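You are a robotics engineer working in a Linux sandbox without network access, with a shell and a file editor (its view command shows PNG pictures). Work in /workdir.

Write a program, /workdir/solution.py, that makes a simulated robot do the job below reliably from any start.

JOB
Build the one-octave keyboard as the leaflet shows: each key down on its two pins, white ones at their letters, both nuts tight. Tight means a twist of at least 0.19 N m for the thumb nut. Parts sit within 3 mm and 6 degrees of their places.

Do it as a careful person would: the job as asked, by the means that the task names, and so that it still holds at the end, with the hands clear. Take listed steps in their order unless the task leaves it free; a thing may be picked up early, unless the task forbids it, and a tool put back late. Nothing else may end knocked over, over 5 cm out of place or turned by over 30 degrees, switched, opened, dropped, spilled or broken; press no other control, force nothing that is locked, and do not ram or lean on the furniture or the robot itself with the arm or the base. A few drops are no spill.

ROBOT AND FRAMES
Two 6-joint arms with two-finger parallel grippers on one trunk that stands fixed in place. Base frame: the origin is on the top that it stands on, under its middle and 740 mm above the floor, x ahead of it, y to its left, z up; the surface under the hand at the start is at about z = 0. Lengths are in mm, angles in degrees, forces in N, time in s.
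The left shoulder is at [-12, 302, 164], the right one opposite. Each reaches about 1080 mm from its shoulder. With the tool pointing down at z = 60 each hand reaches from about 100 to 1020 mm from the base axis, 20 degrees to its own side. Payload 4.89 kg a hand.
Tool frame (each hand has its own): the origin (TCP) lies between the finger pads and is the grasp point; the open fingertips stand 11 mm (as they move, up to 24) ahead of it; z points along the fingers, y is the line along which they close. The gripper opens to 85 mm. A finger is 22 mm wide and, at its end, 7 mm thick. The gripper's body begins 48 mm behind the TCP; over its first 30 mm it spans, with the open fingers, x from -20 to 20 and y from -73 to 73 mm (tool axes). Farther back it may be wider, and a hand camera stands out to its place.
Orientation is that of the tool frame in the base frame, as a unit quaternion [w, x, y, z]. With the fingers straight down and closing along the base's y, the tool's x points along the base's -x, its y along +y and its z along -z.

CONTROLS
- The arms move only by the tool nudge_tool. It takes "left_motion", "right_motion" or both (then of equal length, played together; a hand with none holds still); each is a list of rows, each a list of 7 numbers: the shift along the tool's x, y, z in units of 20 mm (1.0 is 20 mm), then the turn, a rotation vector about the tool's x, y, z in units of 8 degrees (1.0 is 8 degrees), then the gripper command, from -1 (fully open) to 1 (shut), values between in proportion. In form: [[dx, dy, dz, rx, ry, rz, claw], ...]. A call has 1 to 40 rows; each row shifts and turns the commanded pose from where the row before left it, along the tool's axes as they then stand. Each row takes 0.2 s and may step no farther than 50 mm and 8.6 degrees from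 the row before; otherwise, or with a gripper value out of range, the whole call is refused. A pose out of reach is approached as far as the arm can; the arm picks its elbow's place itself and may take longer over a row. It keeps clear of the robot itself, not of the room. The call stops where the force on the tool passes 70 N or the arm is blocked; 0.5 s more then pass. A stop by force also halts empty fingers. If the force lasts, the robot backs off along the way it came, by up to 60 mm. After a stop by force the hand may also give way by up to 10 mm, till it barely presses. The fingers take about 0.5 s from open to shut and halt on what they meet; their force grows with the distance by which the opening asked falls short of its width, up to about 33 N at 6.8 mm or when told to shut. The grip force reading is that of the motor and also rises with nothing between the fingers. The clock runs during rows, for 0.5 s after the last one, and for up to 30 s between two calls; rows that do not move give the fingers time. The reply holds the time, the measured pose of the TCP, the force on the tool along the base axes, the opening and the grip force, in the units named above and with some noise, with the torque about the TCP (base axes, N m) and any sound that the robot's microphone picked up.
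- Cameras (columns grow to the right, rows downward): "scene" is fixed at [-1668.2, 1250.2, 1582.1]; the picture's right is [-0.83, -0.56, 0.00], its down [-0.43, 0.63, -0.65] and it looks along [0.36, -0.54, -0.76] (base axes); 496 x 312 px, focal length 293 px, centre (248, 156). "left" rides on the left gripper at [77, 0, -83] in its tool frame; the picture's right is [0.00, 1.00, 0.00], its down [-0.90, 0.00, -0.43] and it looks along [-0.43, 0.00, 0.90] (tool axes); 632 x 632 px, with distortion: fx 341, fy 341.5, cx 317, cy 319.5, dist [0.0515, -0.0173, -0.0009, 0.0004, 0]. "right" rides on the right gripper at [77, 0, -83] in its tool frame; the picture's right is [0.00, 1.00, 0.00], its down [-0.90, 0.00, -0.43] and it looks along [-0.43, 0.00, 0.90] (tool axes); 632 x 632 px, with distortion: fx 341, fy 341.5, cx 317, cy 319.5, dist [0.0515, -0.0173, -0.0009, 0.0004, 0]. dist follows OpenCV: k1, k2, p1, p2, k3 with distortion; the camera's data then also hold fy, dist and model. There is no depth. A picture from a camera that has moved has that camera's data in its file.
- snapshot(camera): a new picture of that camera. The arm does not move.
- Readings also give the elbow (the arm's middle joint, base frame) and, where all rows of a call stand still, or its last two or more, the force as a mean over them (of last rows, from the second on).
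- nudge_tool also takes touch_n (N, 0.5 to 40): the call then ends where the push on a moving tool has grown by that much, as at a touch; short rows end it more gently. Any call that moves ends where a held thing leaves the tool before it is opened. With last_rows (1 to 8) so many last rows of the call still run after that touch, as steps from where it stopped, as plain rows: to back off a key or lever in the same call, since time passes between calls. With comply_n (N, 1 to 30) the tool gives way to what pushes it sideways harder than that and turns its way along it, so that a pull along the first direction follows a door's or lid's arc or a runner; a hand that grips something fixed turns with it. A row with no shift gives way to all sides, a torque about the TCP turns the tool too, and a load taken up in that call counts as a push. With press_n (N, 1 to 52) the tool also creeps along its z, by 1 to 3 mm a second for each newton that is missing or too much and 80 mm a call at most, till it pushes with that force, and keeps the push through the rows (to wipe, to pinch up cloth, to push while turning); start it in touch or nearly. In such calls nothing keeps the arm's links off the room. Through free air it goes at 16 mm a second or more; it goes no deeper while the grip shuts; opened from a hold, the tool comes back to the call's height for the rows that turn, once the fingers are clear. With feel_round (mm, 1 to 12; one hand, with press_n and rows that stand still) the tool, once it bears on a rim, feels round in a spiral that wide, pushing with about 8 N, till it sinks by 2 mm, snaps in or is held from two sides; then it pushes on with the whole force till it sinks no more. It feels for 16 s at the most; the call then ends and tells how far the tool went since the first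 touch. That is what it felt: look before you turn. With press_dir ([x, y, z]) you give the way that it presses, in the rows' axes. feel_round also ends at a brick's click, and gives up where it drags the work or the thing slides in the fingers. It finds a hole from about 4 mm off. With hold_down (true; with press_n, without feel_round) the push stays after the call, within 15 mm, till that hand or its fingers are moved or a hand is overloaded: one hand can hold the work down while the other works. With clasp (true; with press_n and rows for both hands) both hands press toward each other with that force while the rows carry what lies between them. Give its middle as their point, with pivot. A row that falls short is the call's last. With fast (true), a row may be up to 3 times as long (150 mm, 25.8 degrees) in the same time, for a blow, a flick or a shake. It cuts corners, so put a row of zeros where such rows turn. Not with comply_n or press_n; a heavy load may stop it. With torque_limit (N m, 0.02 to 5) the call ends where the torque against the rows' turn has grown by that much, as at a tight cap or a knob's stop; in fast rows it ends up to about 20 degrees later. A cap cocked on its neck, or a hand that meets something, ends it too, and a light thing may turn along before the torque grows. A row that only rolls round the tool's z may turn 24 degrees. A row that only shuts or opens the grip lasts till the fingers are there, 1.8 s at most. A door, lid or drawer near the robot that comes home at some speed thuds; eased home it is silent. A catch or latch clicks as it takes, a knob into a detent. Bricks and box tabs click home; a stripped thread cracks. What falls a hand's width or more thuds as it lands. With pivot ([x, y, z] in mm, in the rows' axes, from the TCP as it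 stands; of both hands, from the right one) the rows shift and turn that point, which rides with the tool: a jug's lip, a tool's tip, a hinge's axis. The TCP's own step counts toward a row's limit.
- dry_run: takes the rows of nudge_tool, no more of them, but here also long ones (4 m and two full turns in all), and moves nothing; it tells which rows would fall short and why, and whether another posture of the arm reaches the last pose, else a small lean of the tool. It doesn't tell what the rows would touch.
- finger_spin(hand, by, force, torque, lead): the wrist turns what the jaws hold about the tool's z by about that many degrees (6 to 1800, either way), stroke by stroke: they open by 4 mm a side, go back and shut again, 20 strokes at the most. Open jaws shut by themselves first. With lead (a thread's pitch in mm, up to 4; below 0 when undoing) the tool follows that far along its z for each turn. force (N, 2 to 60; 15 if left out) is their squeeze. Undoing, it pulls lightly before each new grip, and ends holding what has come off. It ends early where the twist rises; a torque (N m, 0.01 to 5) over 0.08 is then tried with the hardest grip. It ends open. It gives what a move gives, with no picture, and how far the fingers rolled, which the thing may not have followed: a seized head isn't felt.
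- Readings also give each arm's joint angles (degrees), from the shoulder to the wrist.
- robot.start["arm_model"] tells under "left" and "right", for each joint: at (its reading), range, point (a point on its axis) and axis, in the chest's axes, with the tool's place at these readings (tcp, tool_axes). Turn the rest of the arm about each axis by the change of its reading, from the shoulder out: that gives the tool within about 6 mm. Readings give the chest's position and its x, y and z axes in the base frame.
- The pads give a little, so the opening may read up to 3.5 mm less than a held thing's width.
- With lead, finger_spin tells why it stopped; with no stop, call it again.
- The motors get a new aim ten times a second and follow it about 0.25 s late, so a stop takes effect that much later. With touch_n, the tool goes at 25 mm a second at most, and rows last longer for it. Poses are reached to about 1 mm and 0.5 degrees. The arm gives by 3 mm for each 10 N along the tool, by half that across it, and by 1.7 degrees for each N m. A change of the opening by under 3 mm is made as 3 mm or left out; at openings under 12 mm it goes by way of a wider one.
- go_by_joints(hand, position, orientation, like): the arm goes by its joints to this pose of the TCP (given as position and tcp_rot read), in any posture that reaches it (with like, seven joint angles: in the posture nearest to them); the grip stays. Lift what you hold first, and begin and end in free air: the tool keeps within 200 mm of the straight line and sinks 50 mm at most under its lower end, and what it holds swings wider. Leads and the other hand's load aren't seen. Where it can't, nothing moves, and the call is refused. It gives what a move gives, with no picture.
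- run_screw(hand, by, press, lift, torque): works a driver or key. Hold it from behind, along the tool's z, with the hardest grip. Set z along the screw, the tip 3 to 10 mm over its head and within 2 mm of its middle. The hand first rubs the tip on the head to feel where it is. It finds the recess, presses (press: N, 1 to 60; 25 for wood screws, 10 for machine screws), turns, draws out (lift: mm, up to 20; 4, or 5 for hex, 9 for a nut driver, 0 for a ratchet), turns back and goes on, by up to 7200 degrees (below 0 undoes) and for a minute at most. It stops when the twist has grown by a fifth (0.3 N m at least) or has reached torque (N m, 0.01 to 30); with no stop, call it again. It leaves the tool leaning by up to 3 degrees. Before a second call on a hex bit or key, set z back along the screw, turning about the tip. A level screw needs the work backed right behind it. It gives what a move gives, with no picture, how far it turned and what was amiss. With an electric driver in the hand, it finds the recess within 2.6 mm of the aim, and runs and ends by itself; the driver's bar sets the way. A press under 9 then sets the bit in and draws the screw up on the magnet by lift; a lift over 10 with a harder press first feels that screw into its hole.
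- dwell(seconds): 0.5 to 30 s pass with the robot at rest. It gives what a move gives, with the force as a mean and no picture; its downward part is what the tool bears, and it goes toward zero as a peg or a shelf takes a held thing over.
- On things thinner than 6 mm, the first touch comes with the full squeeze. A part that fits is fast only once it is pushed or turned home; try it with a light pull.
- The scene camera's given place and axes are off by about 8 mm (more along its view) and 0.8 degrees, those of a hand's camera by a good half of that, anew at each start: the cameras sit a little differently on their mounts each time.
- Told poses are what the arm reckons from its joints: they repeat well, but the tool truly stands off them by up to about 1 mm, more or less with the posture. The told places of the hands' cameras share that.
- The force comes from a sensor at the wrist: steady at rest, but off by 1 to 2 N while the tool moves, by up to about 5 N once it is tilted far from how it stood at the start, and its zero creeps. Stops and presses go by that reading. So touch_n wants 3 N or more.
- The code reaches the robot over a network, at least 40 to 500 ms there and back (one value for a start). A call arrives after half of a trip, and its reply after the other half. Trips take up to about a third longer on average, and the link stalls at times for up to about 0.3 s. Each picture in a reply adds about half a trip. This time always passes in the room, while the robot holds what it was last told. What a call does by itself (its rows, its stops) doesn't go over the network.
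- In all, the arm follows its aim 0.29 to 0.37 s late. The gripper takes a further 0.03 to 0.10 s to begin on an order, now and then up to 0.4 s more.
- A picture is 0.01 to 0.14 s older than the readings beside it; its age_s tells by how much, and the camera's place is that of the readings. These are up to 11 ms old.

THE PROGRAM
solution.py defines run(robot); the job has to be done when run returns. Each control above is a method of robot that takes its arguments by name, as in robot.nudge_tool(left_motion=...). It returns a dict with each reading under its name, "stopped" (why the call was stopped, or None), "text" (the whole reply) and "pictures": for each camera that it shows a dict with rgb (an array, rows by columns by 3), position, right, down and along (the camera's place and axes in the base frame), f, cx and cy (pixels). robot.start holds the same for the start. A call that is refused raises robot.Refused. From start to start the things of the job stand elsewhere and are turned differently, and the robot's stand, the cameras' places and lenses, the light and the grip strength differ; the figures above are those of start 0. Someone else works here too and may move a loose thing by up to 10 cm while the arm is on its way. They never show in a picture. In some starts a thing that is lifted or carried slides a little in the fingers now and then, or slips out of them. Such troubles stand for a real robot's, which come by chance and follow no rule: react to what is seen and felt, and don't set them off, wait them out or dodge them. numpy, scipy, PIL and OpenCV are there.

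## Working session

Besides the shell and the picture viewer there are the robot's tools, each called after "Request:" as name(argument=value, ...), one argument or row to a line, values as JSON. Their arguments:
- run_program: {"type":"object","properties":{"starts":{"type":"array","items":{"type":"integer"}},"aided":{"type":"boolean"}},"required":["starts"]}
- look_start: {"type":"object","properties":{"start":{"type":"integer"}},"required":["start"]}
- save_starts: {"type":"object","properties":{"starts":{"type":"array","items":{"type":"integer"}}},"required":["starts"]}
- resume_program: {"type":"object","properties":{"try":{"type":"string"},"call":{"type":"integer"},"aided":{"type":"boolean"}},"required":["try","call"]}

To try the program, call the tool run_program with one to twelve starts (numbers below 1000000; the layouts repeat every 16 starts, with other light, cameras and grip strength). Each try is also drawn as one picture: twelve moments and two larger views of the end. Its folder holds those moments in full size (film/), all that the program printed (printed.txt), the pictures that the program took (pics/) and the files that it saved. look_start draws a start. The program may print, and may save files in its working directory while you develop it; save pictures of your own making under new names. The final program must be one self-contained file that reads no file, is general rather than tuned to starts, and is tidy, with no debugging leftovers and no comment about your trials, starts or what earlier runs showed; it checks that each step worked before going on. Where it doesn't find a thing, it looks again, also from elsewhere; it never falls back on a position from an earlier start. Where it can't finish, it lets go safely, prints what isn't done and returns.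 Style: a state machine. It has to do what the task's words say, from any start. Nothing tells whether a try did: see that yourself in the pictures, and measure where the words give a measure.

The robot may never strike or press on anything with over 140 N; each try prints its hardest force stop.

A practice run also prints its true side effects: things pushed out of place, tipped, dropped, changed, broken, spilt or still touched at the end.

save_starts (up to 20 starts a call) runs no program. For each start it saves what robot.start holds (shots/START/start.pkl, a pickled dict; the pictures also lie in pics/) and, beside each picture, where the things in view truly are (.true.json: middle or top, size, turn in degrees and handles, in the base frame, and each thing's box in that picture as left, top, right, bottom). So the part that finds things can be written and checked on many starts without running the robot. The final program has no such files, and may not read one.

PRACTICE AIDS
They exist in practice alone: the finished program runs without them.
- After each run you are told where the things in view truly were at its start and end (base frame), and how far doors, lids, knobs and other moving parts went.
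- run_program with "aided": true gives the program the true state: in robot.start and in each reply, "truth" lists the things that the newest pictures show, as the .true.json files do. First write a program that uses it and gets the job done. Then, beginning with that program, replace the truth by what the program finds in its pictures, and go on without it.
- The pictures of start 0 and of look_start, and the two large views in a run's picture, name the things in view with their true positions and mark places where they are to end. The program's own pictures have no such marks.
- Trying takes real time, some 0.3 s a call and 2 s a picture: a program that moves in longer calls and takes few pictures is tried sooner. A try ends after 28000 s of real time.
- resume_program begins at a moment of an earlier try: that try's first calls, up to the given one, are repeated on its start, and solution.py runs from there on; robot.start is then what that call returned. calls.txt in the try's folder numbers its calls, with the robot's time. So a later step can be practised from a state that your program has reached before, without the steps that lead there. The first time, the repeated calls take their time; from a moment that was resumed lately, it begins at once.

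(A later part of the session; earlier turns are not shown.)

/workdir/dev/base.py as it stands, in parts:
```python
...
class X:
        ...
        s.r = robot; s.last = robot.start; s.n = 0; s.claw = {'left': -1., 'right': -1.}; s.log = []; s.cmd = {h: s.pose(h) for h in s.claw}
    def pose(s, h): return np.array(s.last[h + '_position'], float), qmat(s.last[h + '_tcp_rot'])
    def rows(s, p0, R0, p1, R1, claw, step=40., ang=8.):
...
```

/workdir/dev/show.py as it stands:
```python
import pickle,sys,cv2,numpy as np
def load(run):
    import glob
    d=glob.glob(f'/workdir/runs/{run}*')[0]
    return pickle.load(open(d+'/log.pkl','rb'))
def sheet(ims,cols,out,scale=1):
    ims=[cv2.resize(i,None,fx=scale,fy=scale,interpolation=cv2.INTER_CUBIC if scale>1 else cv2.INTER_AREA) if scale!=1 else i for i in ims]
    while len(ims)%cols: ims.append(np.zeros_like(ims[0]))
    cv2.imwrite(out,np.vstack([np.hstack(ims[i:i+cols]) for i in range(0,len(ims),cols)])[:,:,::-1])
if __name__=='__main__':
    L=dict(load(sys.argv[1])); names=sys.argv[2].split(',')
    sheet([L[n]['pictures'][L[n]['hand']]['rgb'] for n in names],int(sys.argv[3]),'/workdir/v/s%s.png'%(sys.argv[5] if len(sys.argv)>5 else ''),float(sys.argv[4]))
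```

View /workdir/v/s1.png

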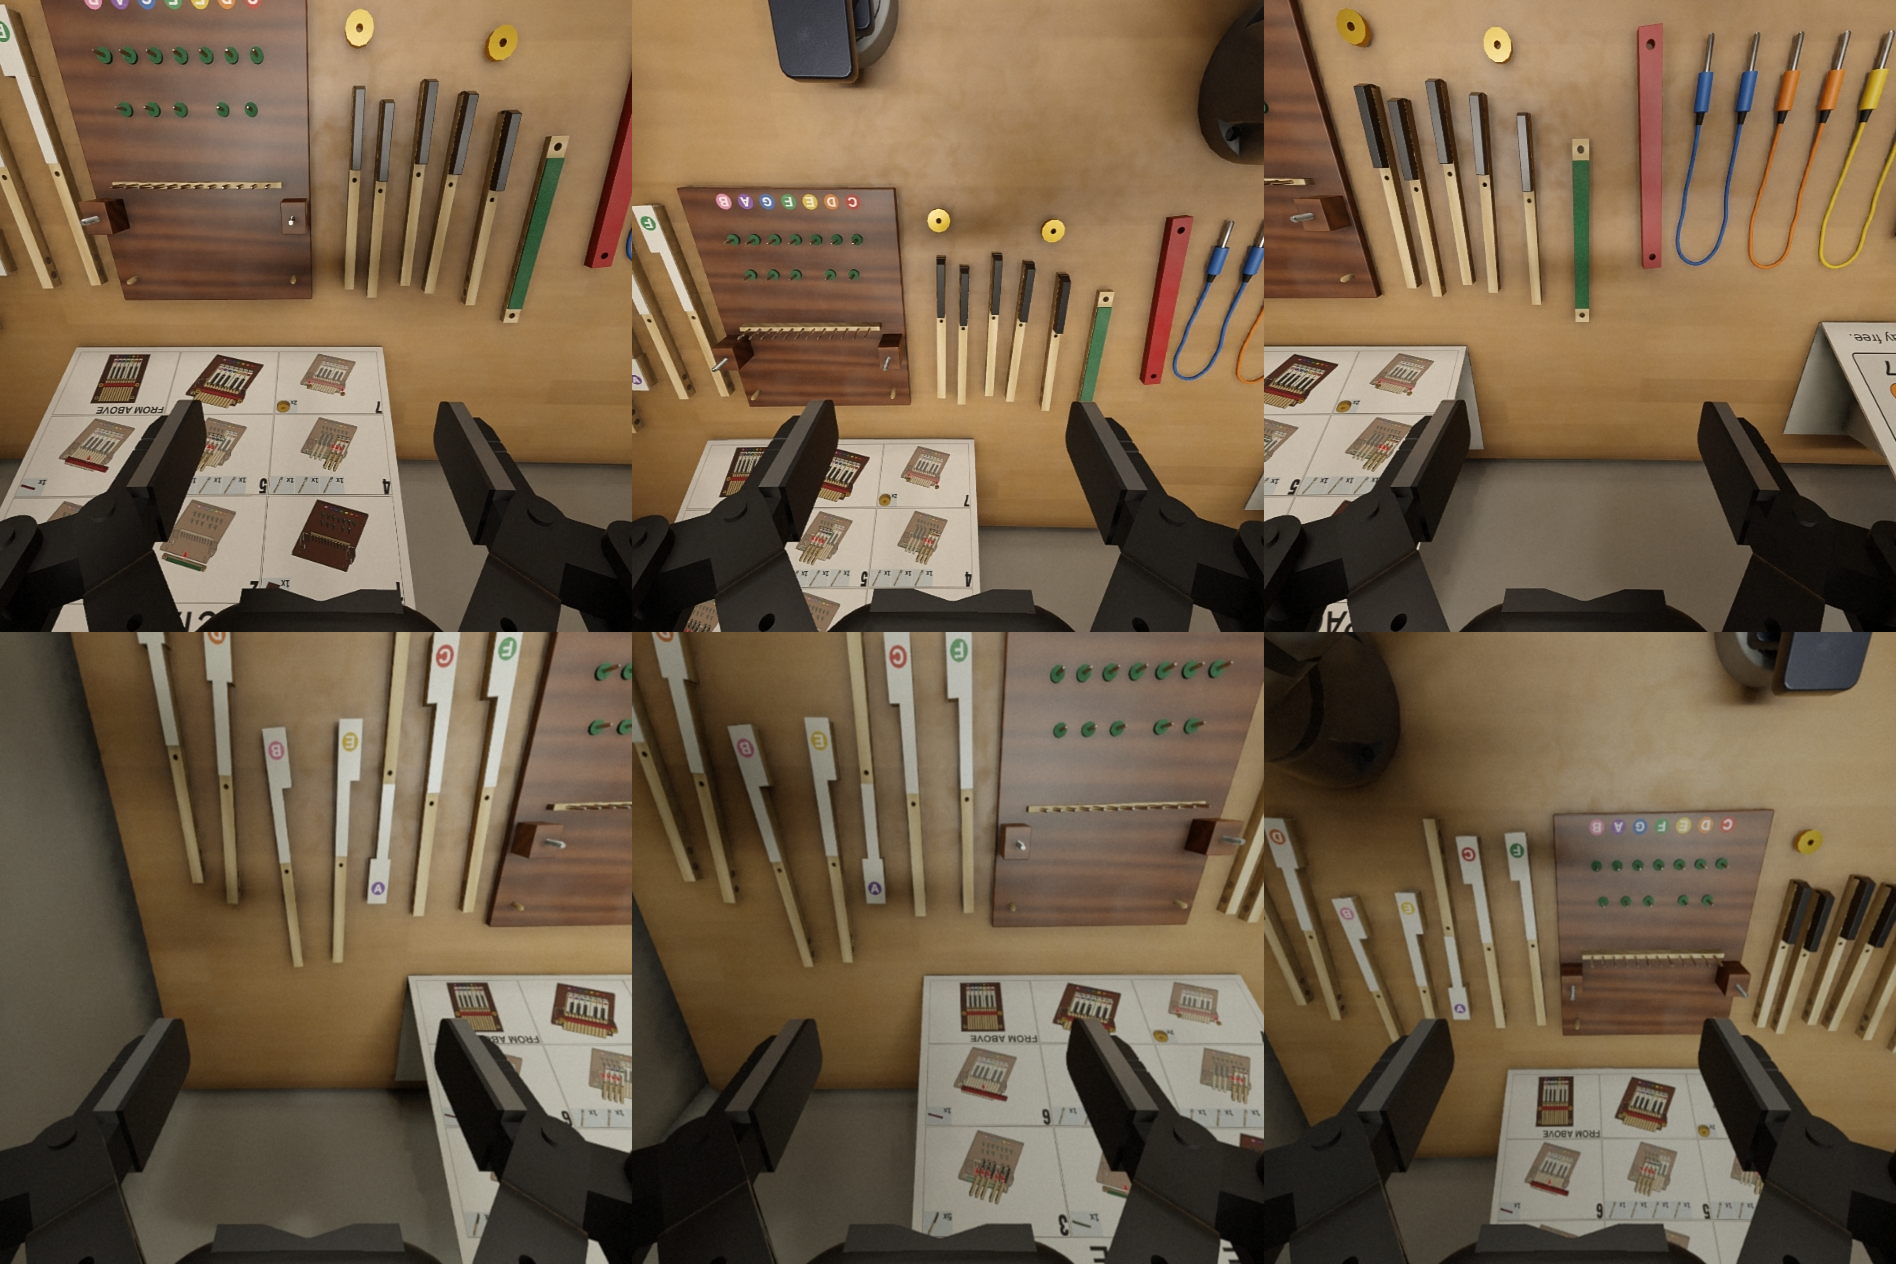

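View /workdir/v/s2.png

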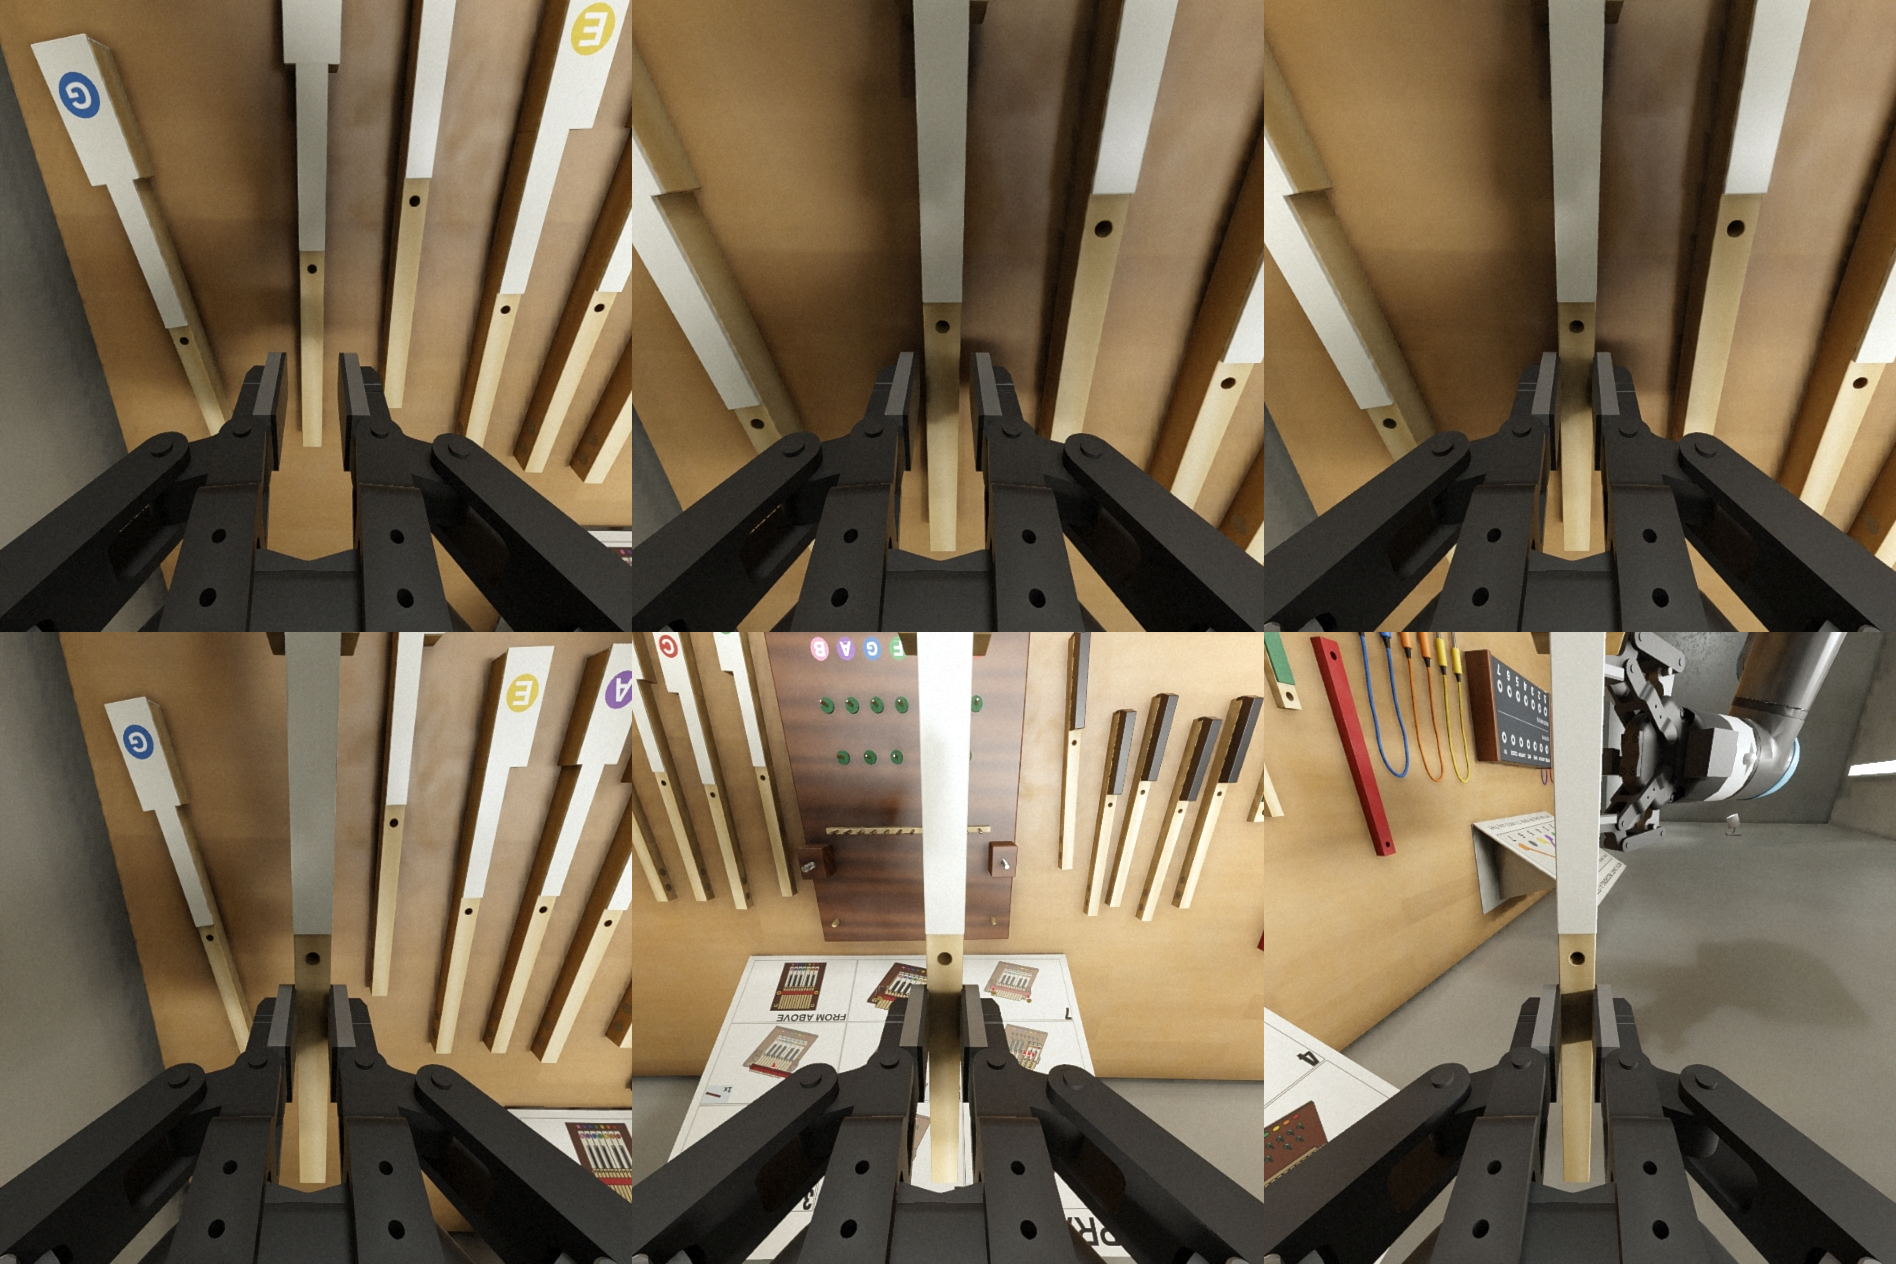

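```bash
cd /workdir; df -h . | tail -1; du -sh runs; python3 -c "
import pickle,numpy as np
G,d=pickle.load(open('dev/ba1.pkl','rb')); print({k:round(float(v),2) for k,v in G.items()},d.round(2))
print(pickle.load(open('dev/cal8.pkl','rb')))
"; ls runs/008_start3 runs/008_start3/pics | head -30; cat runs/008_start3/pics/$(ls runs/008_start3/pics | grep -v true | grep json | sed -n 5p); cat dev/e4.py; cat dev/e3.py
```

```text
/dev/vda        252G  1.9G   80G   3% /
413M	runs
{'x': 351.86, 'y': -95.83, 'yaw': 0.34, 'zb': 15.71, 'ul': -137.08, 'pl': 23.52, 'rl': 8.0, 'vl': 0.1, 'uw': -95.96, 'rp': 6.1, 'zp': 19.53, 'us': -53.96, 'ps': 13.75, 'W': 117.31, 'LF': -150.0, 'LB': 147.77, 'ub0': 11.28, 'ub1': 16.61, 'vb': 87.64, 'zr': 29.72, 'pu0': 28.12, 'pu1': 59.92, 'pv0': 88.44, 'pv1': 114.04, 'zpost': 52.01} [ 2.69  4.45  0.18 -0.36 -0.4   0.13  0.72 -0.41  0.01 -0.    0.  ]
(array([ 2.14910104,  3.13737314, -9.60891064, -0.12761355, -0.18546355,
       -0.25459226,  0.        ,  0.        ,  0.        ,  0.        ,
        0.        ]), array([ 1.2696833 ,  2.61225963, -4.40293394, -0.09740369,  0.18890186,
       -0.31543683,  0.        ,  0.        ,  0.        ,  0.        ,
        0.        ]))
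runs/008_start3:
calls.txt
film
film.png
log.pkl
pics
printed.txt
solution.py

runs/008_start3/pics:
000_left.json
000_left.png
000_right.json
000_right.png
000_scene.json
000_scene.png
006_right.json
006_right.png
009_right.json
009_right.png
011_right.json
011_right.png
014_right.json
014_right.png
016_right.json
016_right.png
018_right.json
018_right.png
021_right.json
021_right.png
{"position": [315.4, -282.8, 233.2], "right": [-0.9393, 0.343, 0.0054], "down": [0.3114, 0.8459, 0.4331], "along": [0.1441, 0.4085, -0.9013], "f": 341.0, "cx": 317.0, "cy": 319.5, "fy": 341.5, "dist": [0.0515, -0.0173, -0.0009, 0.0004, 0], "model": "radial", "age_s": 0.057}def run(robot):
    x = X(robot)
    T = robot.start['truth']
    c = np.array([350, -190, 0.])
    x.go('left', [420, 400, 350], DOWN)
    h = 'right'
    x.go(h, [330, -600, 330]); x.go(h, [380, -250, 330])
    for i, (p, yaw) in enumerate([((-20, 0, 150), 0), ((-10, -20, 150), 70), ((-10, 20, 150), -70), ((75, 0, 110), 0)]):
        x.go(h, c + p, Rz(yaw) @ DOWN); x.snap(h, 'C%d' % i)
    k = 0
    for tgt in ([330, -595], [360, 20]):
        for p, yaw in [((0, 0, 110), 0), ((100, 0, 110), 0), ((0, -20, 130), 60), ((40, 40, 130), -60)]:
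            x.go(h, np.array([*tgt, 0]) + p, Rz(yaw) @ DOWN); x.snap(h, 'P%d' % k); k += 1
    x.go(h, [400, -150, 150], DOWN)
    x.go(h, [420, -400, 150], DOWN, claw=0.53)
    for w, y in ((20, -400), (12, -500)):
        x.go(h, [480, -560, 40], claw=1 - w / 42.5)
        r = x.go(h, [480, -560, 15], step=1, touch_n=3); print('table', r['right_position'], r['right_force'], r['right_gripper_width'], r['stopped'])
    x.go(h, [480, -560, 60], claw=0.53)
    x.go(h, [500, -640, 60]); x.snap(h, 'W')
    r = x.go(h, [500, -720, 60], step=2, touch_n=3); print('wall', r['right_position'], r['right_force'], r['right_gripper_width'], r['stopped'])
    x.go(h, [500, -600, 100])
    x.go(h, [330, -595, 100], claw=0.5); x.snap(h, 'D0')
    x.go(h, [330, -595, 33]); x.snap(h, 'D1')
    r = x.go(h, [330, -595, 33], claw=1.0, tail=3); print(r['right_gripper_width'], r['right_gripper_force']); x.snap(h, 'D2')
    x.go(h, [330, -595, 150]); x.snap(h, 'D3')
    x.go(h, [400, -150, 330]); x.snap(h, 'D4')
    x.go('left', [400, 140, 330], Rz(-90) @ Ry(-55) @ DOWN); x.snap('left', 'G0')
    x.go('right', [400, -100, 350], Rz(-90) @ DOWN); x.snap('left', 'G1')
    x.go('right', [400, -100, 380], Rx(75) @ DOWN); x.snap('left', 'G2')
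    x.go('right', [500, -60, 380], Rx(75) @ DOWN); x.snap('left', 'G3'); x.snap(h, 'D5')
    x.go('right', [400, -150, 330], DOWN); x.go('right', [400, -450, 300], DOWN)
    h = 'left'
    x.go(h, [380, -100, 300], DOWN)
    for i, (p, yaw) in enumerate([((-20, 0, 150), 0), ((-10, -20, 150), 70), ((-10, 20, 150), -70), ((75, 0, 110), 0)]):
        x.go(h, c + p, Rz(yaw) @ DOWN); x.snap(h, 'LC%d' % i)
    k = 0
    for tgt in ([270, 170], [400, 240]):
        for p, yaw in [((0, 0, 110), 0), ((100, 0, 110), 0), ((0, -20, 130), 60), ((40, 40, 130), -60)]:
            x.go(h, np.array([*tgt, 0]) + p, Rz(yaw) @ DOWN); x.snap(h, 'Q%d' % k); k += 1
    x.save()
def run(robot):
    x = X(robot)
    f = [t for t in robot.start['truth'] if t['name'] == 'key frame'][0]['centre']; c = np.array([f[0], f[1], 0.])
    for h in ('left', 'right'):
        p = x.pose(h)[0]; x.go(h, [p[0], p[1], 350], DOWN)
    h = 'left'
    x.go(h, [380, 50, 330]); x.snap(h, 'L0')
    x.go(h, [210, 100, 330]); x.snap(h, 'L1')
    x.go(h, [380, 300, 330]); x.snap(h, 'L2')
    h = 'right'
    if x.pose(h)[0][0] < 300: x.go(h, [330, -600, 350])
    x.go(h, [380, -420, 330])
    x.go(h, [380, c[1] - 330, 330]); x.snap(h, 'R0')
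    x.go(h, [380, -250, 330]); x.snap(h, 'R1')
    x.go(h, [210, -170, 330]); x.snap(h, 'R2')
    x.go(h, [380, -250, 330])
    for i, (p, yaw) in enumerate([((-20, 0, 150), 0), ((-10, -20, 150), 70), ((-10, 20, 150), -70), ((75, 0, 110), 0)]):
        x.go(h, c + p, Rz(yaw) @ DOWN); x.snap(h, 'C%d' % i)
    x.go(h, c + [75, 0, 200], DOWN)
    x.go(h, [420, c[1] - 330, 200]); x.snap(h, 'K0')
    x.go(h, [420, c[1] + 250, 200]) if c[1] < -150 else x.go(h, [420, c[1] + 150, 200])
    x.snap(h, 'K1')
    x.save()
```

```bash
mkdir -p /workdir/src; cd /workdir/src
cat > a_base.py <<'E'
"""Builds the one-octave keyboard in the leaflet's order.

Lengths are in mm, angles in degrees, poses are 4 x 4 matrices in the base frame.
Parts are found by fitting the edges of their shapes to the hand cameras' pictures.
"""
import itertools
from functools import lru_cache

import cv2
import numpy as np
from scipy.spatial.transform import Rotation

# ---------------------------------------------------------------- poses

inv = np.linalg.inv
norm = np.linalg.norm


def pose(x=0.0, y=0.0, z=0.0, yaw=0.0, pitch=0.0, roll=0.0):
    (cy, cp, cr), (sy, sp, sr) = (f(np.radians([yaw, pitch, roll])) for f in (np.cos, np.sin))
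    return np.array([[cy * cp, cy * sp * sr - sy * cr, cy * sp * cr + sy * sr, x],
                     [sy * cp, sy * sp * sr + cy * cr, sy * sp * cr - cy * sr, y],
                     [-sp, cp * sr, cp * cr, z],
                     [0.0, 0.0, 0.0, 1.0]])


def from_step(step):
    """The pose for six numbers: a shift and a rotation vector."""
    result = pose(*step[:3])
    result[:3, :3] = cv2.Rodrigues(np.radians(np.asarray(step[3:], float)))[0]
    return result


def to_step(matrix):
    return np.r_[matrix[:3, 3], Rotation.from_matrix(matrix[:3, :3]).as_rotvec(degrees=True)]


def apply(matrix, points):
    return np.asarray(points) @ matrix[:3, :3].T + matrix[:3, 3]


def wrap(angle):
    return (angle + 180.0) % 360.0 - 180.0


def yaw_of(matrix):
    return np.degrees(np.arctan2(-matrix[0, 1], matrix[1, 1]))


def apart(a, b):
    return norm(a[:3, 3] - b[:3, 3])


DOWN = pose(pitch=180.0)
E
cat > b_shapes.py <<'E'

# ---------------------------------------------------------------- shapes
# A shape's x runs along its length (a key's toward its tail), its origin lies on its underside.
# An edge's tone weighs the logarithms of red, green and blue so that its inside comes out higher.

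ANY, PALE, WHITER = (0, 0, 0), (0, 0, 1), (-1, 0, 1)
BLACK, GREEN, RED, HOLE = (-1, 0, 0.4), (-1, 1, 0), (1, -1, 0), (-1, 0, 0)


def line(start, end, z, tone, foot=None):
    """Edge points, inside on the left. With a foot: the outline of a wall from there up to z."""
    start, end = np.array(start, float), np.array(end, float)
    length = norm(end - start)
    count = max(4, int(length / 5))
    dx, dy = (end - start) / length
    return [(*(start + (end - start) * (i + 1) / (count + 1)), z, dy, -dx, z if foot is None else foot, *tone)
            for i in range(count)]


def ring(x, y, z, radius, tone, foot=None):
    angles = np.linspace(0, 2 * np.pi, max(12, int(2 * radius)), endpoint=False)
    return [(x + radius * c, y + radius * s, z, c, s, z if foot is None else foot, *tone)
            for c, s in zip(np.cos(angles), np.sin(angles))]


def sides(x0, x1, y0, y1, z, tone, foot=None):
    return [line((x0, y0), (x1, y0), z, tone, foot), line((x1, y1), (x0, y1), z, tone, foot)]


def ends(x0, x1, y0, y1, z, tone, foot=None):
    return [line((x0, y1), (x0, y0), z, tone, foot), line((x1, y0), (x1, y1), z, tone, foot)]


def outline(*args):
    return sides(*args) + ends(*args)


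class Shape:
    """Boxes (x0, x1, y0, y1, z0, z1) that fill a thing, its edges in groups, and its dark spots."""

    def __init__(self, boxes, groups, spots, width=None):
        self.boxes, self.spots, self.width = np.array(boxes, float), np.array(spots, float), width
        rows = np.vstack(groups)
        self.points, self.foot, self.tone = rows[:, :3], rows[:, 5], rows[:, 6:]
        self.outward = np.c_[rows[:, 3:5], np.zeros(len(rows))]
        self.group = np.repeat(np.arange(len(groups)), [len(g) for g in groups])
        low, high = self.boxes[:, ::2].min(0), self.boxes[:, 1::2].max(0)
        self.middle = (low + high) / 2
        self.hull = np.array([(x, y, z) for x0, x1, y0, y1, z0, z1 in self.boxes
                              for x in np.linspace(x0, x1, 2 + int((x1 - x0) / 25))
                              for y in (y0, y1) for z in (z0, z1)])


NOTES = "CDEFGAB"
HEAD_Y = {note: (3 - i) * 23.5 for i, note in enumerate(NOTES)}
TAIL_Y = dict(zip(NOTES, (75.2, 47.0, 18.8, 5.04, -21.82, -48.68, -75.54)))
SHARP_Y = (61.1, 32.9, -8.39, -35.25, -62.11)
DISC_HUE = dict(zip(NOTES, (0, 27, 52, 140, 215, 275, 330)))
DISC_X, WHITE_PIN_X, SHARP_PIN_X, STUD_X, STUD_Y, PEG_X = -118.0, -110.0, -68.0, 30.0, 100.0, 105.0
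BOARD_Z, KEY_Z, PIN_Z, POST_Z, STUD_Z, PEG_Z, RAIL_Z = 16.0, 30.0, 56.0, 52.0, 77.0, 36.0, 66.0


def white_key(note):
    half = 6.45 if note in "CDE" else 6.1
    right, left = (HEAD_Y[note] - TAIL_Y[note] + s * 11.15 for s in (-1, 1))
    return Shape(
        [(-137, -85, right, left, 0, 18), (-85, -10, -half, half, 0, 18), (-10, 125, -half, half, 0, 16)],
        sides(-10, 125, -half, half, 16, PALE) + sides(-85, -10, -half, half, 18, PALE)
        + sides(-137, -85, right, left, 18, PALE)
        + [line((125, -half), (125, half), 16, PALE), line((-10, -half), (-10, half), 18, WHITER),
           line((-137, left), (-137, right), 18, PALE), ring(0, 0, 16, 2.4, HOLE)],
        [(0, 0, 16)], 2 * half)


def sharp_key():
    return Shape(
        [(-83, 125, -5.85, 5.85, 0, 16), (-82, -10, -4.8, 4.8, 16, 29)],
        sides(0, 125, -5.85, 5.85, 16, PALE) + sides(-80, -10, -4.8, 4.8, 29, BLACK)
        + [line((125, -5.85), (125, 5.85), 16, PALE), ring(0, 0, 16, 2.3, HOLE)],
        [(0, 0, 16)], 11.7)


def felt_rail():
    return Shape(
        [(-106, 106, -9, 9, 0, 11), (-86, 86, -9, 9, 11, 14)],
        outline(-86, 86, -9, 9, 13.5, GREEN) + ends(-106, 106, -9, 9, 11, PALE)
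        + [ring(x, 0, 11, 3.6, HOLE) for x in (-96, 96)],
        [(-96, 0, 11), (96, 0, 11)], 18.0)


def stop_rail():
    return Shape(
        [(-114, 114, -11, 11, 0, 14)],
        outline(-114, 114, -11, 11, 14, RED, 0) + [ring(x, 0, 14, 3.65, HOLE) for x in (-100, 100)],
        [(-100, 0, 14), (100, 0, 14)], 22.0)


def thumb_nut():
    rim = ring(0, 0, 13, 12.7, ANY)
    return Shape([(-13, 13, -13, 13, 0, 13)],
                 [rim[i:i + 7] for i in range(0, len(rim), 7)] + [ring(0, 0, 13, 3.1, HOLE)],
                 [(0, 0, 13)], 25.1)


def key_frame():
    pins = [(WHITE_PIN_X, y) for y in HEAD_Y.values()] + [(SHARP_PIN_X, y) for y in SHARP_Y]
    boxes = [(-164.3, 134, -117.3, 117.3, 0, BOARD_Z), (-2.6, 2.6, -87.6, 87.6, BOARD_Z, KEY_Z),
             (-1.8, 1.8, -78, 78, KEY_Z, PIN_Z)] + [(x - 1.8, x + 1.8, y - 1.8, y + 1.8, 20, 38) for x, y in pins]
    groups = outline(*boxes[0][:4], BOARD_Z, ANY, 0) + outline(*boxes[1][:4], KEY_Z, PALE, BOARD_Z)
    groups += [ring(-151, y, BOARD_Z, 8, ANY) for y in HEAD_Y.values()]
    groups += [ring(x, y, 19.6, 6.05, GREEN, BOARD_Z) for x, y in pins]
    for side in (-1, 1):
        post = (14.1, 45.9, *sorted((88.3 * side, 114 * side)))
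        groups += outline(*post, POST_Z, ANY)
        boxes += [(*post, BOARD_Z, POST_Z),
                  (STUD_X - 3, STUD_X + 3, STUD_Y * side - 3, STUD_Y * side + 3, POST_Z, STUD_Z),
                  (PEG_X - 3, PEG_X + 3, 96 * side - 3, 96 * side + 3, BOARD_Z, PEG_Z)]
    return Shape(boxes, groups, [(WHITE_PIN_X, 0, 20)])


SHAPES = {**{note: white_key(note) for note in NOTES}, "sharp": sharp_key(), "felt rail": felt_rail(),
          "stop rail": stop_rail(), "nut": thumb_nut(), "frame": key_frame()}


class Thing:
    def __init__(self, kind, place):
        self.kind, self.pose = kind, place

    @property
    def shape(self):
        return SHAPES[self.kind]

    @property
    def middle(self):
        return apply(self.pose, self.shape.middle)


def fingertip(opening):
    """How far the fingertips stand ahead of the TCP."""
    return np.sqrt(57.5 ** 2 - (opening / 2 - 5.5) ** 2) - 33.0


@lru_cache(maxsize=None)
def finger_slices(opening):
    """Cross sections of the finger on the tool's +y side, four corners each, from its tip up."""
    half, tip = opening / 2, fingertip(opening)
    slices = [(tip, 11, half, half + 7.5), (tip - 18, 11, half, half + 9), (tip - 37, 12, half, half + 17),
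              (tip - 42, 19, half, half + 22), (tip - 51, 20, half, half + 32),
              (-48, 22, 0, max(52, half + 32)), (-66, 30, 0, max(63, half + 32))]
    return np.array([[(x, y, z) for x in (-wide, wide) for y in (inner, outer)] for z, wide, inner, outer in slices])
E
cat > c_vision.py <<'E'

# ---------------------------------------------------------------- vision

ON_TABLE = (30, 30, 0.01, 0.01, 0.01, 10)     # how freely a fit may shift and turn a thing


def sample(image, pixels):
    flat = np.asarray(pixels, np.float32).reshape(-1, pixels.shape[-2], 2)
    values = cv2.remap(image, flat, None, cv2.INTER_LINEAR, borderMode=cv2.BORDER_REPLICATE)
    return values.reshape(pixels.shape[:-1] + image.shape[2:])


class View:
    """A hand camera's picture, freed of distortion. The mount corrects the camera's told place."""

    def __init__(self, picture, tool, opening, mount):
        self.lens = np.array([[picture["f"], 0, picture["cx"]],
                              [0, picture.get("fy", picture["f"]), picture["cy"]], [0, 0, 1.0]])
        raw = np.asarray(picture["rgb"], np.float32)
        size = raw.shape[1::-1]
        maps = cv2.initUndistortRectifyMap(self.lens, np.array(picture.get("dist", [0] * 5), float), None,
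                                           self.lens, size, cv2.CV_32FC1)
        self.rgb = cv2.GaussianBlur(cv2.remap(raw, *maps, cv2.INTER_CUBIC), (0, 0), 0.6).clip(0, 255)
        self.log = np.log(self.rgb + 10)
        self.told = pose(*picture["position"])
        self.told[:3, :3] = Rotation.from_matrix(np.c_[picture["right"], picture["down"], picture["along"]]).as_matrix()
        self.tool, self.mount = tool, mount
        covered = cv2.remap(np.zeros(raw.shape[:2], np.uint8), *maps, cv2.INTER_NEAREST, borderValue=1)
        slices = finger_slices(round(opening))
        for side, pair in itertools.product((1, -1), zip(slices, slices[1:])):
            pixels = self.project(apply(tool, np.vstack(pair) * (1, side, 1)))
            cv2.fillConvexPoly(covered, cv2.convexHull(pixels.round().astype(np.int32)), 1)
        self.free = 1.0 - cv2.dilate(covered, np.ones((9, 9))).astype(np.float32)
        self.free[[0, -1]] = self.free[:, [0, -1]] = 0

    @property
    def camera(self):
        return self.told @ self.mount

    def project(self, points):
        local = apply(inv(self.camera), points)
        return local[..., :2] / np.maximum(local[..., 2:], 1.0) * self.lens.diagonal()[:2] + self.lens[:2, 2]

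    def on_level(self, pixels, z):
        """The points at height z that these pixels show."""
        camera = self.camera
        rays = np.c_[pixels, np.ones(len(pixels))] @ (camera[:3, :3] @ inv(self.lens)).T
        return camera[:3, 3] + rays * ((z - camera[2, 3]) / np.minimum(rays[:, 2], -0.05))[:, None]

    def shows(self, points, things=()):
        """Which points are in the picture, with neither the fingers nor these things before them."""
        seen = sample(self.free, self.project(points)) > 0.99
        for thing in things:
            to_thing = inv(thing.pose)
            eye = apply(to_thing, self.camera[:3, 3])
            rays = apply(to_thing, points) - eye + 1e-9
            cuts = (thing.shape.boxes.reshape(-1, 3, 2) - eye[:, None]) / rays[:, None, :, None]
            enter, leave = cuts.min(3).max(2), cuts.max(3).min(2)
            seen &= ~((enter < leave) & (enter < 1 - 2.0 / norm(rays, axis=1, keepdims=True))).any(1)
        return seen


class Match:
    """Where a picture has edges within reach (pixels) of those of a thing."""

    def __init__(self, view, thing, others, reach):
        shape, self.view = thing.shape, view
        eye = apply(inv(thing.pose), view.camera[:3, 3])
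        points = shape.points.copy()
        facing = ((eye - points) * shape.outward).sum(1) > 0
        points[facing, 2] = shape.foot[facing]
        seen = view.shows(apply(thing.pose, points + 0.8 * shape.outward), [thing, *others])
        self.points, self.group, self.share = points[seen], shape.group[seen], seen.mean()
        if not seen.any():
            self.found, self.offset = np.zeros(0, bool), np.zeros(0)
            return
        outward, tone = shape.outward[seen], shape.tone[seen]
        pixels = view.project(apply(thing.pose, self.points))
        along = view.project(apply(thing.pose, self.points + 0.1 * np.cross((0, 0, 1), outward))) - pixels
        along /= norm(along, axis=1, keepdims=True)
        self.normal = np.c_[-along[:, 1], along[:, 0]]
        steps = np.arange(-reach - 2, reach + 2.01, 0.5)
        across = pixels[:, None] + self.normal[:, None] * steps[:, None]
        colours = sum(sample(view.rgb, across + k * along[:, None]) for k in (-0.8, 0, 0.8)) / 3
        inner, outer, steps = colours[:, :-4], colours[:, 4:], steps[2:-2]
        change = np.log((inner + 10) / (outer + 10))
        signed = (change * tone[:, None]).sum(2)
        right_way = np.where(tone.any(1)[:, None], signed, norm(change, axis=2) / 2) > 0.04
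        strength = norm(inner - outer, axis=2) * right_way * (sample(view.free, across[:, 2:-2]) > 0.5)
        best = np.argmax(strength * np.exp(-0.7 * (steps / reach) ** 2), axis=1)
        peak = strength[np.arange(len(best)), best]
        weight = (strength - 0.6 * peak[:, None]).clip(0) * (abs(steps - steps[best, None]) <= 1.5)
        self.offset = (weight * steps).sum(1) / np.maximum(weight.sum(1), 1e-6)
        self.pixels = pixels + self.normal * self.offset[:, None]
        self.found = peak > 6

    def equations(self, place):
        """The misfits in pixels, and how they change with a step of the thing and of the mount."""
        view, points, normal = self.view, self.points[self.found], self.normal[self.found]
        relative = inv(view.camera) @ place
        local = apply(relative, points)
        misfit = ((view.project(apply(place, points)) - self.pixels[self.found]) * normal).sum(1)
        slope = normal * view.lens.diagonal()[:2] / local[:, 2:]
        slope = np.c_[slope, -(slope * local[:, :2]).sum(1) / local[:, 2]]
        turned = slope @ relative[:3, :3]
        return misfit, np.c_[turned, np.radians(np.cross(points, turned)), -slope, -np.radians(np.cross(local, slope))]


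def fit(views, thing, others=(), freedom=ON_TABLE, reaches=(6, 4, 2.5, 2), calibrate=False):
    """Moves a thing onto its edges in the views; with calibrate, their camera's mount as well."""
    start, mount = thing.pose, views[0].mount
    prior = np.r_[freedom, (8, 8, 10, 1, 1, 1) if calibrate else np.full(6, 1e-4)] ** -2.0
    for reach in reaches:
        matches = [m for m in (Match(view, thing, others, reach) for view in views) if m.found.any()]
        for _ in range(4 if matches else 0):
            misfit, slopes = (np.concatenate(part) for part in zip(*(m.equations(thing.pose) for m in matches)))
            weighted = slopes.T / (1 + (misfit / max(0.5, reach / 3)) ** 2) ** 2
            moved = np.r_[to_step(inv(start) @ thing.pose), to_step(mount) * calibrate]
            step = -np.linalg.solve(weighted @ slopes + np.diag(prior), weighted @ misfit + prior * moved)
            thing.pose = thing.pose @ from_step(step[:6])
            if calibrate:
                mount[:] = mount @ from_step(step[6:])
    return support(views, thing, others)


def support(views, thing, others=()):
    """How well a thing's edges show where it is thought to be (0 to 1), and the share of them in view."""
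    matches = [Match(view, thing, others, 2.5) for view in views]
    group = np.concatenate([m.group for m in matches])
    hit = np.concatenate([m.found & (abs(m.offset) < 1.3) for m in matches])
    count = np.bincount(group, minlength=1)
    if count.max() < 3:
        return 0.0, 0.0
    rates = np.bincount(group, hit)[count >= 3] / count[count >= 3]
    return (rates.mean() + hit.mean()) / 2, max(m.share for m in matches)


def dark_spots(view, radius, count):
    """Pixels of round dark spots of about this radius (mm), the plainest first."""
    sigma = max(1.0, 0.75 * radius * view.lens[0, 0] / (view.camera[2, 3] - 15))
    smooth = cv2.GaussianBlur(view.log[..., 0], (0, 0), sigma)
    xx, yy, xy = (cv2.Sobel(smooth, cv2.CV_32F, *order) / 4 for order in ((2, 0), (0, 2), (1, 1)))
    depth = ((xx + yy) / 2 - np.hypot((xx - yy) / 2, xy)) * sigma ** 2 * view.free
    rows, columns = np.nonzero((depth > 0.025) & (depth == cv2.dilate(depth, np.ones((7, 7)))))
    return np.c_[columns, rows][np.argsort(-depth[rows, columns])[:count]].astype(float)


def guesses(view, kind, pixels, least):
    """Poses of a kind of thing that put one of its dark spots at a pixel and match the picture."""
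    shape = SHAPES[kind]
    keep = np.flatnonzero(shape.tone.any(1) & (shape.tone != HOLE).any(1))
    keep = keep[::1 + len(keep) // 70]
    probes = np.vstack([shape.points[keep] + s * 3 * shape.outward[keep] for s in (-1, 1)]) - shape.spots[0]
    yaws = np.arange(0, 360, 1.5)
    turned = np.array([apply(pose(yaw=yaw), probes) for yaw in yaws])
    result = []
    for spot in view.on_level(pixels, shape.spots[0, 2]):
        where = view.project(turned + spot)
        colour, free = sample(view.log, where), sample(view.free, where)
        change = ((colour[:, :len(keep)] - colour[:, len(keep):]) * shape.tone[keep]).sum(2)
        seen = free[:, :len(keep)] * free[:, len(keep):]
        score = ((change / 0.15).clip(-1, 1) * seen).sum(1) / np.maximum(seen.sum(1), 0.6 * len(keep))
        for turn in (0, 180):
            near = abs(wrap(yaws - yaws[score.argmax()] - turn)) < 5
            best = np.argmax(score * near)
            if score[best] > least:
                result.append((score[best], pose(*spot, yaws[best]) @ pose(*-shape.spots[0])))
    return [place for _, place in sorted(result, key=lambda pair: -pair[0])]


def note_of(view, place):
    """The note of the white key at this pose, by the colour of its disc and the set of its head."""
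    costs = {}
    for note in NOTES:
        centre = HEAD_Y[note] - TAIL_Y[note]
        disc, ivory = (apply(place, np.array(ring(x, centre, 18, radius, ANY))[:, :3])
                       for x, radius in ((DISC_X, 6), (DISC_X + 20, 5)))
        if not view.shows(np.vstack([disc, ivory])).all():
            return None
        white = np.median(sample(view.rgb, view.project(ivory)), axis=0)
        colour = (sample(view.rgb, view.project(disc)) / white).mean(0)
        hue, saturation, _ = cv2.cvtColor(np.float32([[colour]]), cv2.COLOR_RGB2HSV)[0, 0]
        match = Match(view, Thing(note, place), (), 2.5)
        head = (match.found & (abs(match.offset) < 1.3))[np.isin(match.group, (4, 5))]
        costs[note] = abs(wrap(hue - DISC_HUE[note])) / 25 + 2 * (1 - head.mean()) + 3 * (saturation < 0.08)
    note = min(costs, key=costs.get)
    return note if costs[note] < 2.2 else None


def is_brass(view, nut):
    """Whether the top of a would-be nut is yellower than what lies round it."""
    top, around = (np.median(sample(view.rgb, view.project(apply(nut.pose, np.array(ring(0, 0, 13, r, ANY))[:, :3]))), axis=0)
                   for r in (8, 19))
    yellow = [(g - b) / (r + 10) - 1.5 * (r - g) / (r + 10) for r, g, b in (top, around)]
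    return yellow[0] > yellow[1] + 0.1 and top[0] > top[2] and top[0] > 0.9 * top[1]
E
cat > ../dev/vt.py <<'E'
import sys,pickle,glob,time
sys.path.insert(0,'/workdir/dev')
from show import load,sheet
exec(''.join(open(f).read() for f in sorted(glob.glob('/workdir/src/[abc]_*.py'))))
np.set_printoptions(suppress=True,linewidth=200,precision=2)
def tool(rep,h):
    T=pose(*rep[h+'_position']); q=rep[h+'_tcp_rot']; T[:3,:3]=Rotation.from_quat([*q[1:],q[0]]).as_matrix(); return T
def mkview(rep,mount,h=None):
    h=h or rep['hand']; return View(rep['pictures'][h],tool(rep,h),rep[h+'_gripper_width'],mount)
def draw(v,things,sc=1.,others=()):
    im=v.rgb.astype(np.uint8).copy(); im[v.free<.5]=im[v.free<.5]*.7+(0,0,60)
    im=cv2.resize(im,None,fx=sc,fy=sc,interpolation=cv2.INTER_CUBIC)
    for t in things:
        m=Match(v,t,[o for o in others if o is not t],2.5)
        if len(m.points):
            for u,ok in zip((v.project(apply(t.pose,m.points))+.5)*sc-.5,m.found&(abs(m.offset)<1.3)): cv2.circle(im,tuple(int(x*16) for x in u),14,(0,255,255) if ok else (255,0,255),-1,cv2.LINE_AA,4)
        u=v.project(t.middle)*sc
        if abs(u).max()<3000: cv2.putText(im,t.kind,(int(u[0]),int(u[1])),0,.5,(0,0,255),2)
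    return im
E
cat > ../dev/t1.py <<'E'
from vt import *
for s in (0,1,2,3,5,6,7,9):
    L=dict(load(f'006_start{s}')); mount=np.eye(4)
    for n in ('R1','R2','L0','L1','L2','R0'):
        v=mkview(L[n],mount); t0=time.time(); g=guesses(v,'frame',dark_spots(v,5,25),.4); out=[]
        for p in g[:3]:
            t=Thing('frame',p); q=fit([v],t,reaches=(10,6,4,2.5,2)); out.append((np.round(q,2).tolist(),t.pose[:2,3].round(0).tolist(),round(yaw_of(t.pose))))
            if n=='R1' and p is g[0]: F=t
        print(s,n,len(g),out,round(time.time()-t0,2))
    V=[mkview(L['C%d'%i],mount) for i in range(4)]; t0=time.time()
    q=fit(V,F,reaches=(20,14,10,6,4,2.5,2),calibrate=True); print('  cal',q,to_step(mount),F.pose[:3,3],yaw_of(F.pose),time.time()-t0,[t['centre'] for t in L['C0']['truth'] if t['name']=='key frame'])
    pickle.dump((mount,F.pose),open(f'cal{s}.pk','wb'))
V=[mkview(L['C%d'%i],mount) for i in range(4)]
ims=[draw(v,[F]) for v in V]
L=dict(load('008')); m=from_step(pickle.load(open('cal8.pkl','rb'))[1][:6]); ims+=[draw(mkview(L[n],m),[]) for n in('D1','D4')]
sheet(ims,3,'../v/s1.png')
E
cd ../dev; python3 t1.py
```

```text
0 R1 6 [([0.21, 0.56], [144.0, -95.0], -179), ([0.21, 0.57], [144.0, -121.0], -179), ([0.52, 0.44], [102.0, -84.0], -179)] 0.2
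0 R2 9 [([0.8, 0.87], [321.0, -81.0], 1), ([0.45, 0.87], [321.0, -107.0], 1), ([0.43, 0.87], [321.0, -57.0], 1)] 0.21
0 L0 3 [([0.22, 0.58], [156.0, -88.0], -179), ([0.19, 0.59], [155.0, -38.0], -179), ([0.2, 0.59], [155.0, -15.0], -179)] 0.2
0 L1 8 [([0.67, 0.86], [331.0, -72.0], 1), ([0.42, 0.87], [331.0, -49.0], 1), ([0.44, 0.86], [332.0, -97.0], 1)] 0.2
0 L2 1 [([0.2, 0.73], [264.0, 342.0], -92)] 0.11
0 R0 0 [] 0.06
  cal (np.float64(0.15319556287845026), np.float64(0.673469387755102)) [-2.37  9.5   6.71  2.8   0.92  1.84] [144.49 -88.63   0.  ] 179.28052370509403 0.23326683044433594 [[307.0, -79.0, 39.0]]
1 R1 6 [([0.24, 0.57], [132.0, -309.0], 180), ([0.21, 0.57], [132.0, -335.0], 180), ([0.51, 0.44], [90.0, -297.0], 180)] 0.18
1 R2 8 [([0.6, 0.88], [308.0, -296.0], 0), ([0.38, 0.88], [308.0, -272.0], 0), ([0.38, 0.87], [308.0, -315.0], 1)] 0.2
1 L0 1 [([0.23, 0.67], [254.0, 146.0], -89)] 0.11
1 L1 0 [] 0.06
1 L2 1 [([0.22, 0.71], [259.0, 332.0], 87)] 0.11
1 R0 0 [] 0.06
  cal (np.float64(0.1650634031712088), np.float64(0.6615646258503401)) [ 9.83 13.11  5.07  2.31 -1.8   0.17] [ 137.24 -304.44    0.  ] 179.37187420105158 0.22201871871948242 [[299.0, -296.0, 39.0]]
2 R1 7 [([0.23, 0.53], [122.0, -300.0], -179), ([0.22, 0.53], [123.0, -326.0], -179), ([0.29, 0.62], [302.0, -263.0], 0)] 0.19
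2 R2 8 [([0.59, 0.87], [302.0, -291.0], 0), ([0.35, 0.88], [302.0, -266.0], 1), ([0.45, 0.87], [303.0, -319.0], -1)] 0.25
2 L0 1 [([0.11, 0.5], [202.0, 212.0], 94)] 0.12
2 L1 0 [] 0.07
2 L2 1 [([0.16, 0.72], [260.0, 335.0], 88)] 0.11
2 R0 0 [] 0.06
  cal (np.float64(0.17771418565663538), np.float64(0.6904761904761905)) [17.23  6.18  0.82  2.29 -4.03 -2.66] [ 124.08 -303.98   -0.  ] -179.38659826318718 0.2598848342895508 [[288.0, -288.0, 39.0]]
3 R1 10 [([0.72, 0.91], [367.0, -192.0], 1), ([0.19, 0.68], [189.0, -208.0], -179), ([0.17, 0.69], [189.0, -231.0], -179)] 0.2
3 R2 9 [([0.64, 0.88], [364.0, -193.0], 1), ([0.34, 0.87], [364.0, -168.0], 1), ([0.4, 0.87], [365.0, -216.0], 1)] 0.2
3 L0 5 [([0.22, 0.62], [188.0, -149.0], -179), ([0.22, 0.41], [190.0, -246.0], -177), ([0.22, 0.45], [261.0, 416.0], 88)] 0.18
3 L1 4 [([0.27, 0.62], [141.0, -206.0], -178), ([0.27, 0.77], [182.0, -149.0], -179), ([0.4, 0.49], [367.0, -242.0], 2)] 0.19
3 L2 0 [] 0.06
3 R0 0 [] 0.06
  cal (np.float64(0.9416357604147163), np.float64(0.8520408163265306)) [ 1.27  2.23 -4.52 -0.18  0.14 -0.28] [ 366.59 -189.61   -0.  ] 1.5839295302026235 0.2562284469604492 [[350.0, -190.0, 39.0]]
5 R1 10 [([0.21, 0.6], [158.0, -223.0], -180), ([0.43, 0.5], [116.0, -186.0], -180), ([0.29, 0.5], [116.0, -209.0], -180)] 0.19
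5 R2 9 [([0.85, 0.88], [334.0, -184.0], 1), ([0.41, 0.88], [334.0, -207.0], 1), ([0.42, 0.88], [334.0, -160.0], 1)] 0.2
5 L0 9 [([0.27, 0.54], [160.0, -148.0], -179), ([0.15, 0.46], [272.0, 412.0], 85), ([0.26, 0.35], [162.0, -247.0], -177)] 0.18
5 L1 4 [([0.6, 0.8], [337.0, -158.0], 1), ([0.58, 0.53], [337.0, -229.0], 1), ([0.25, 0.54], [161.0, -247.0], -177)] 0.19
5 L2 1 [([0.18, 0.73], [262.0, 244.0], -89)] 0.1
5 R0 0 [] 0.06
  cal (np.float64(0.18456851880080966), np.float64(0.6598639455782312)) [-7.29 -0.38 -2.34 -0.01  1.31  1.33] [ 155.37 -221.17    0.  ] 179.96574585106416 0.224470853805542 [[318.0, -183.0, 39.0]]
6 R1 7 [([0.25, 0.54], [184.0, -40.0], 180), ([0.24, 0.56], [184.0, -63.0], 180), ([0.41, 0.9], [362.0, -96.0], 0)] 0.19
6 R2 9 [([0.78, 0.86], [361.0, -29.0], -1), ([0.43, 0.86], [361.0, -52.0], 0), ([0.4, 0.86], [361.0, -5.0], 0)] 0.2
6 L0 13 [([0.9, 0.92], [363.0, -25.0], 0), ([0.2, 0.64], [183.0, -57.0], 178), ([0.18, 0.69], [189.0, 18.0], 176)] 0.2
6 L1 9 [([0.79, 0.84], [362.0, -26.0], 0), ([0.44, 0.84], [363.0, -2.0], 0), ([0.45, 0.85], [362.0, -50.0], -1)] 0.2
6 L2 1 [([0.21, 0.58], [213.0, 286.0], 90)] 0.11
6 R0 0 [] 0.09
  cal (np.float64(0.17108006831242045), np.float64(0.6717687074829932)) [-14.41  20.18   1.02   3.93   3.28   4.05] [187.07 -30.45  -0.  ] 178.29782360102192 0.23854637145996094 [[349.0, -26.0, 39.0]]
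7 R1 7 [([0.47, 0.57], [143.0, -410.0], -173), ([0.79, 0.89], [362.0, -383.0], 7), ([0.34, 0.57], [140.0, -386.0], -173)] 0.2
7 R2 5 [([0.41, 0.85], [354.0, -335.0], 7), ([0.36, 0.85], [351.0, -312.0], 7), ([0.2, 0.61], [256.0, 210.0], 89)] 0.19
7 L0 1 [([0.2, 0.75], [258.0, 43.0], -88)] 0.11
7 L1 0 [] 0.06
7 L2 1 [([0.25, 0.7], [258.0, 235.0], 90)] 0.11
7 R0 1 [([0.18, 0.49], [400.0, -392.0], 10)] 0.1
  cal (np.float64(0.4020398048398189), np.float64(0.6071428571428571)) [ 1.37  4.24 -2.44 -0.02  0.18 -0.03] [ 144.67 -409.12   -0.  ] -172.9536054388754 0.21814918518066406 [[348.0, -384.0, 39.0]]
9 R1 6 [([0.28, 0.55], [167.0, -449.0], -177), ([0.31, 0.38], [172.0, -545.0], -176), ([0.25, 0.42], [252.0, 121.0], 91)] 0.2
9 R2 5 [([0.69, 0.59], [349.0, -478.0], 3), ([0.51, 0.53], [351.0, -498.0], 4), ([0.37, 0.53], [174.0, -524.0], -177)] 0.22
9 L0 1 [([0.2, 0.67], [247.0, 122.0], 88)] 0.12
9 L1 0 [] 0.07
9 L2 0 [] 0.06
9 R0 0 [] 0.07
  cal (np.float64(0.15132412543922502), np.float64(0.6632653061224489)) [-5.67 -2.07  0.56 -0.06  1.24  2.28] [ 167.69 -439.28    0.  ] 179.55067760502027 0.24245405197143555 [[332.0, -474.0, 39.0]]
```

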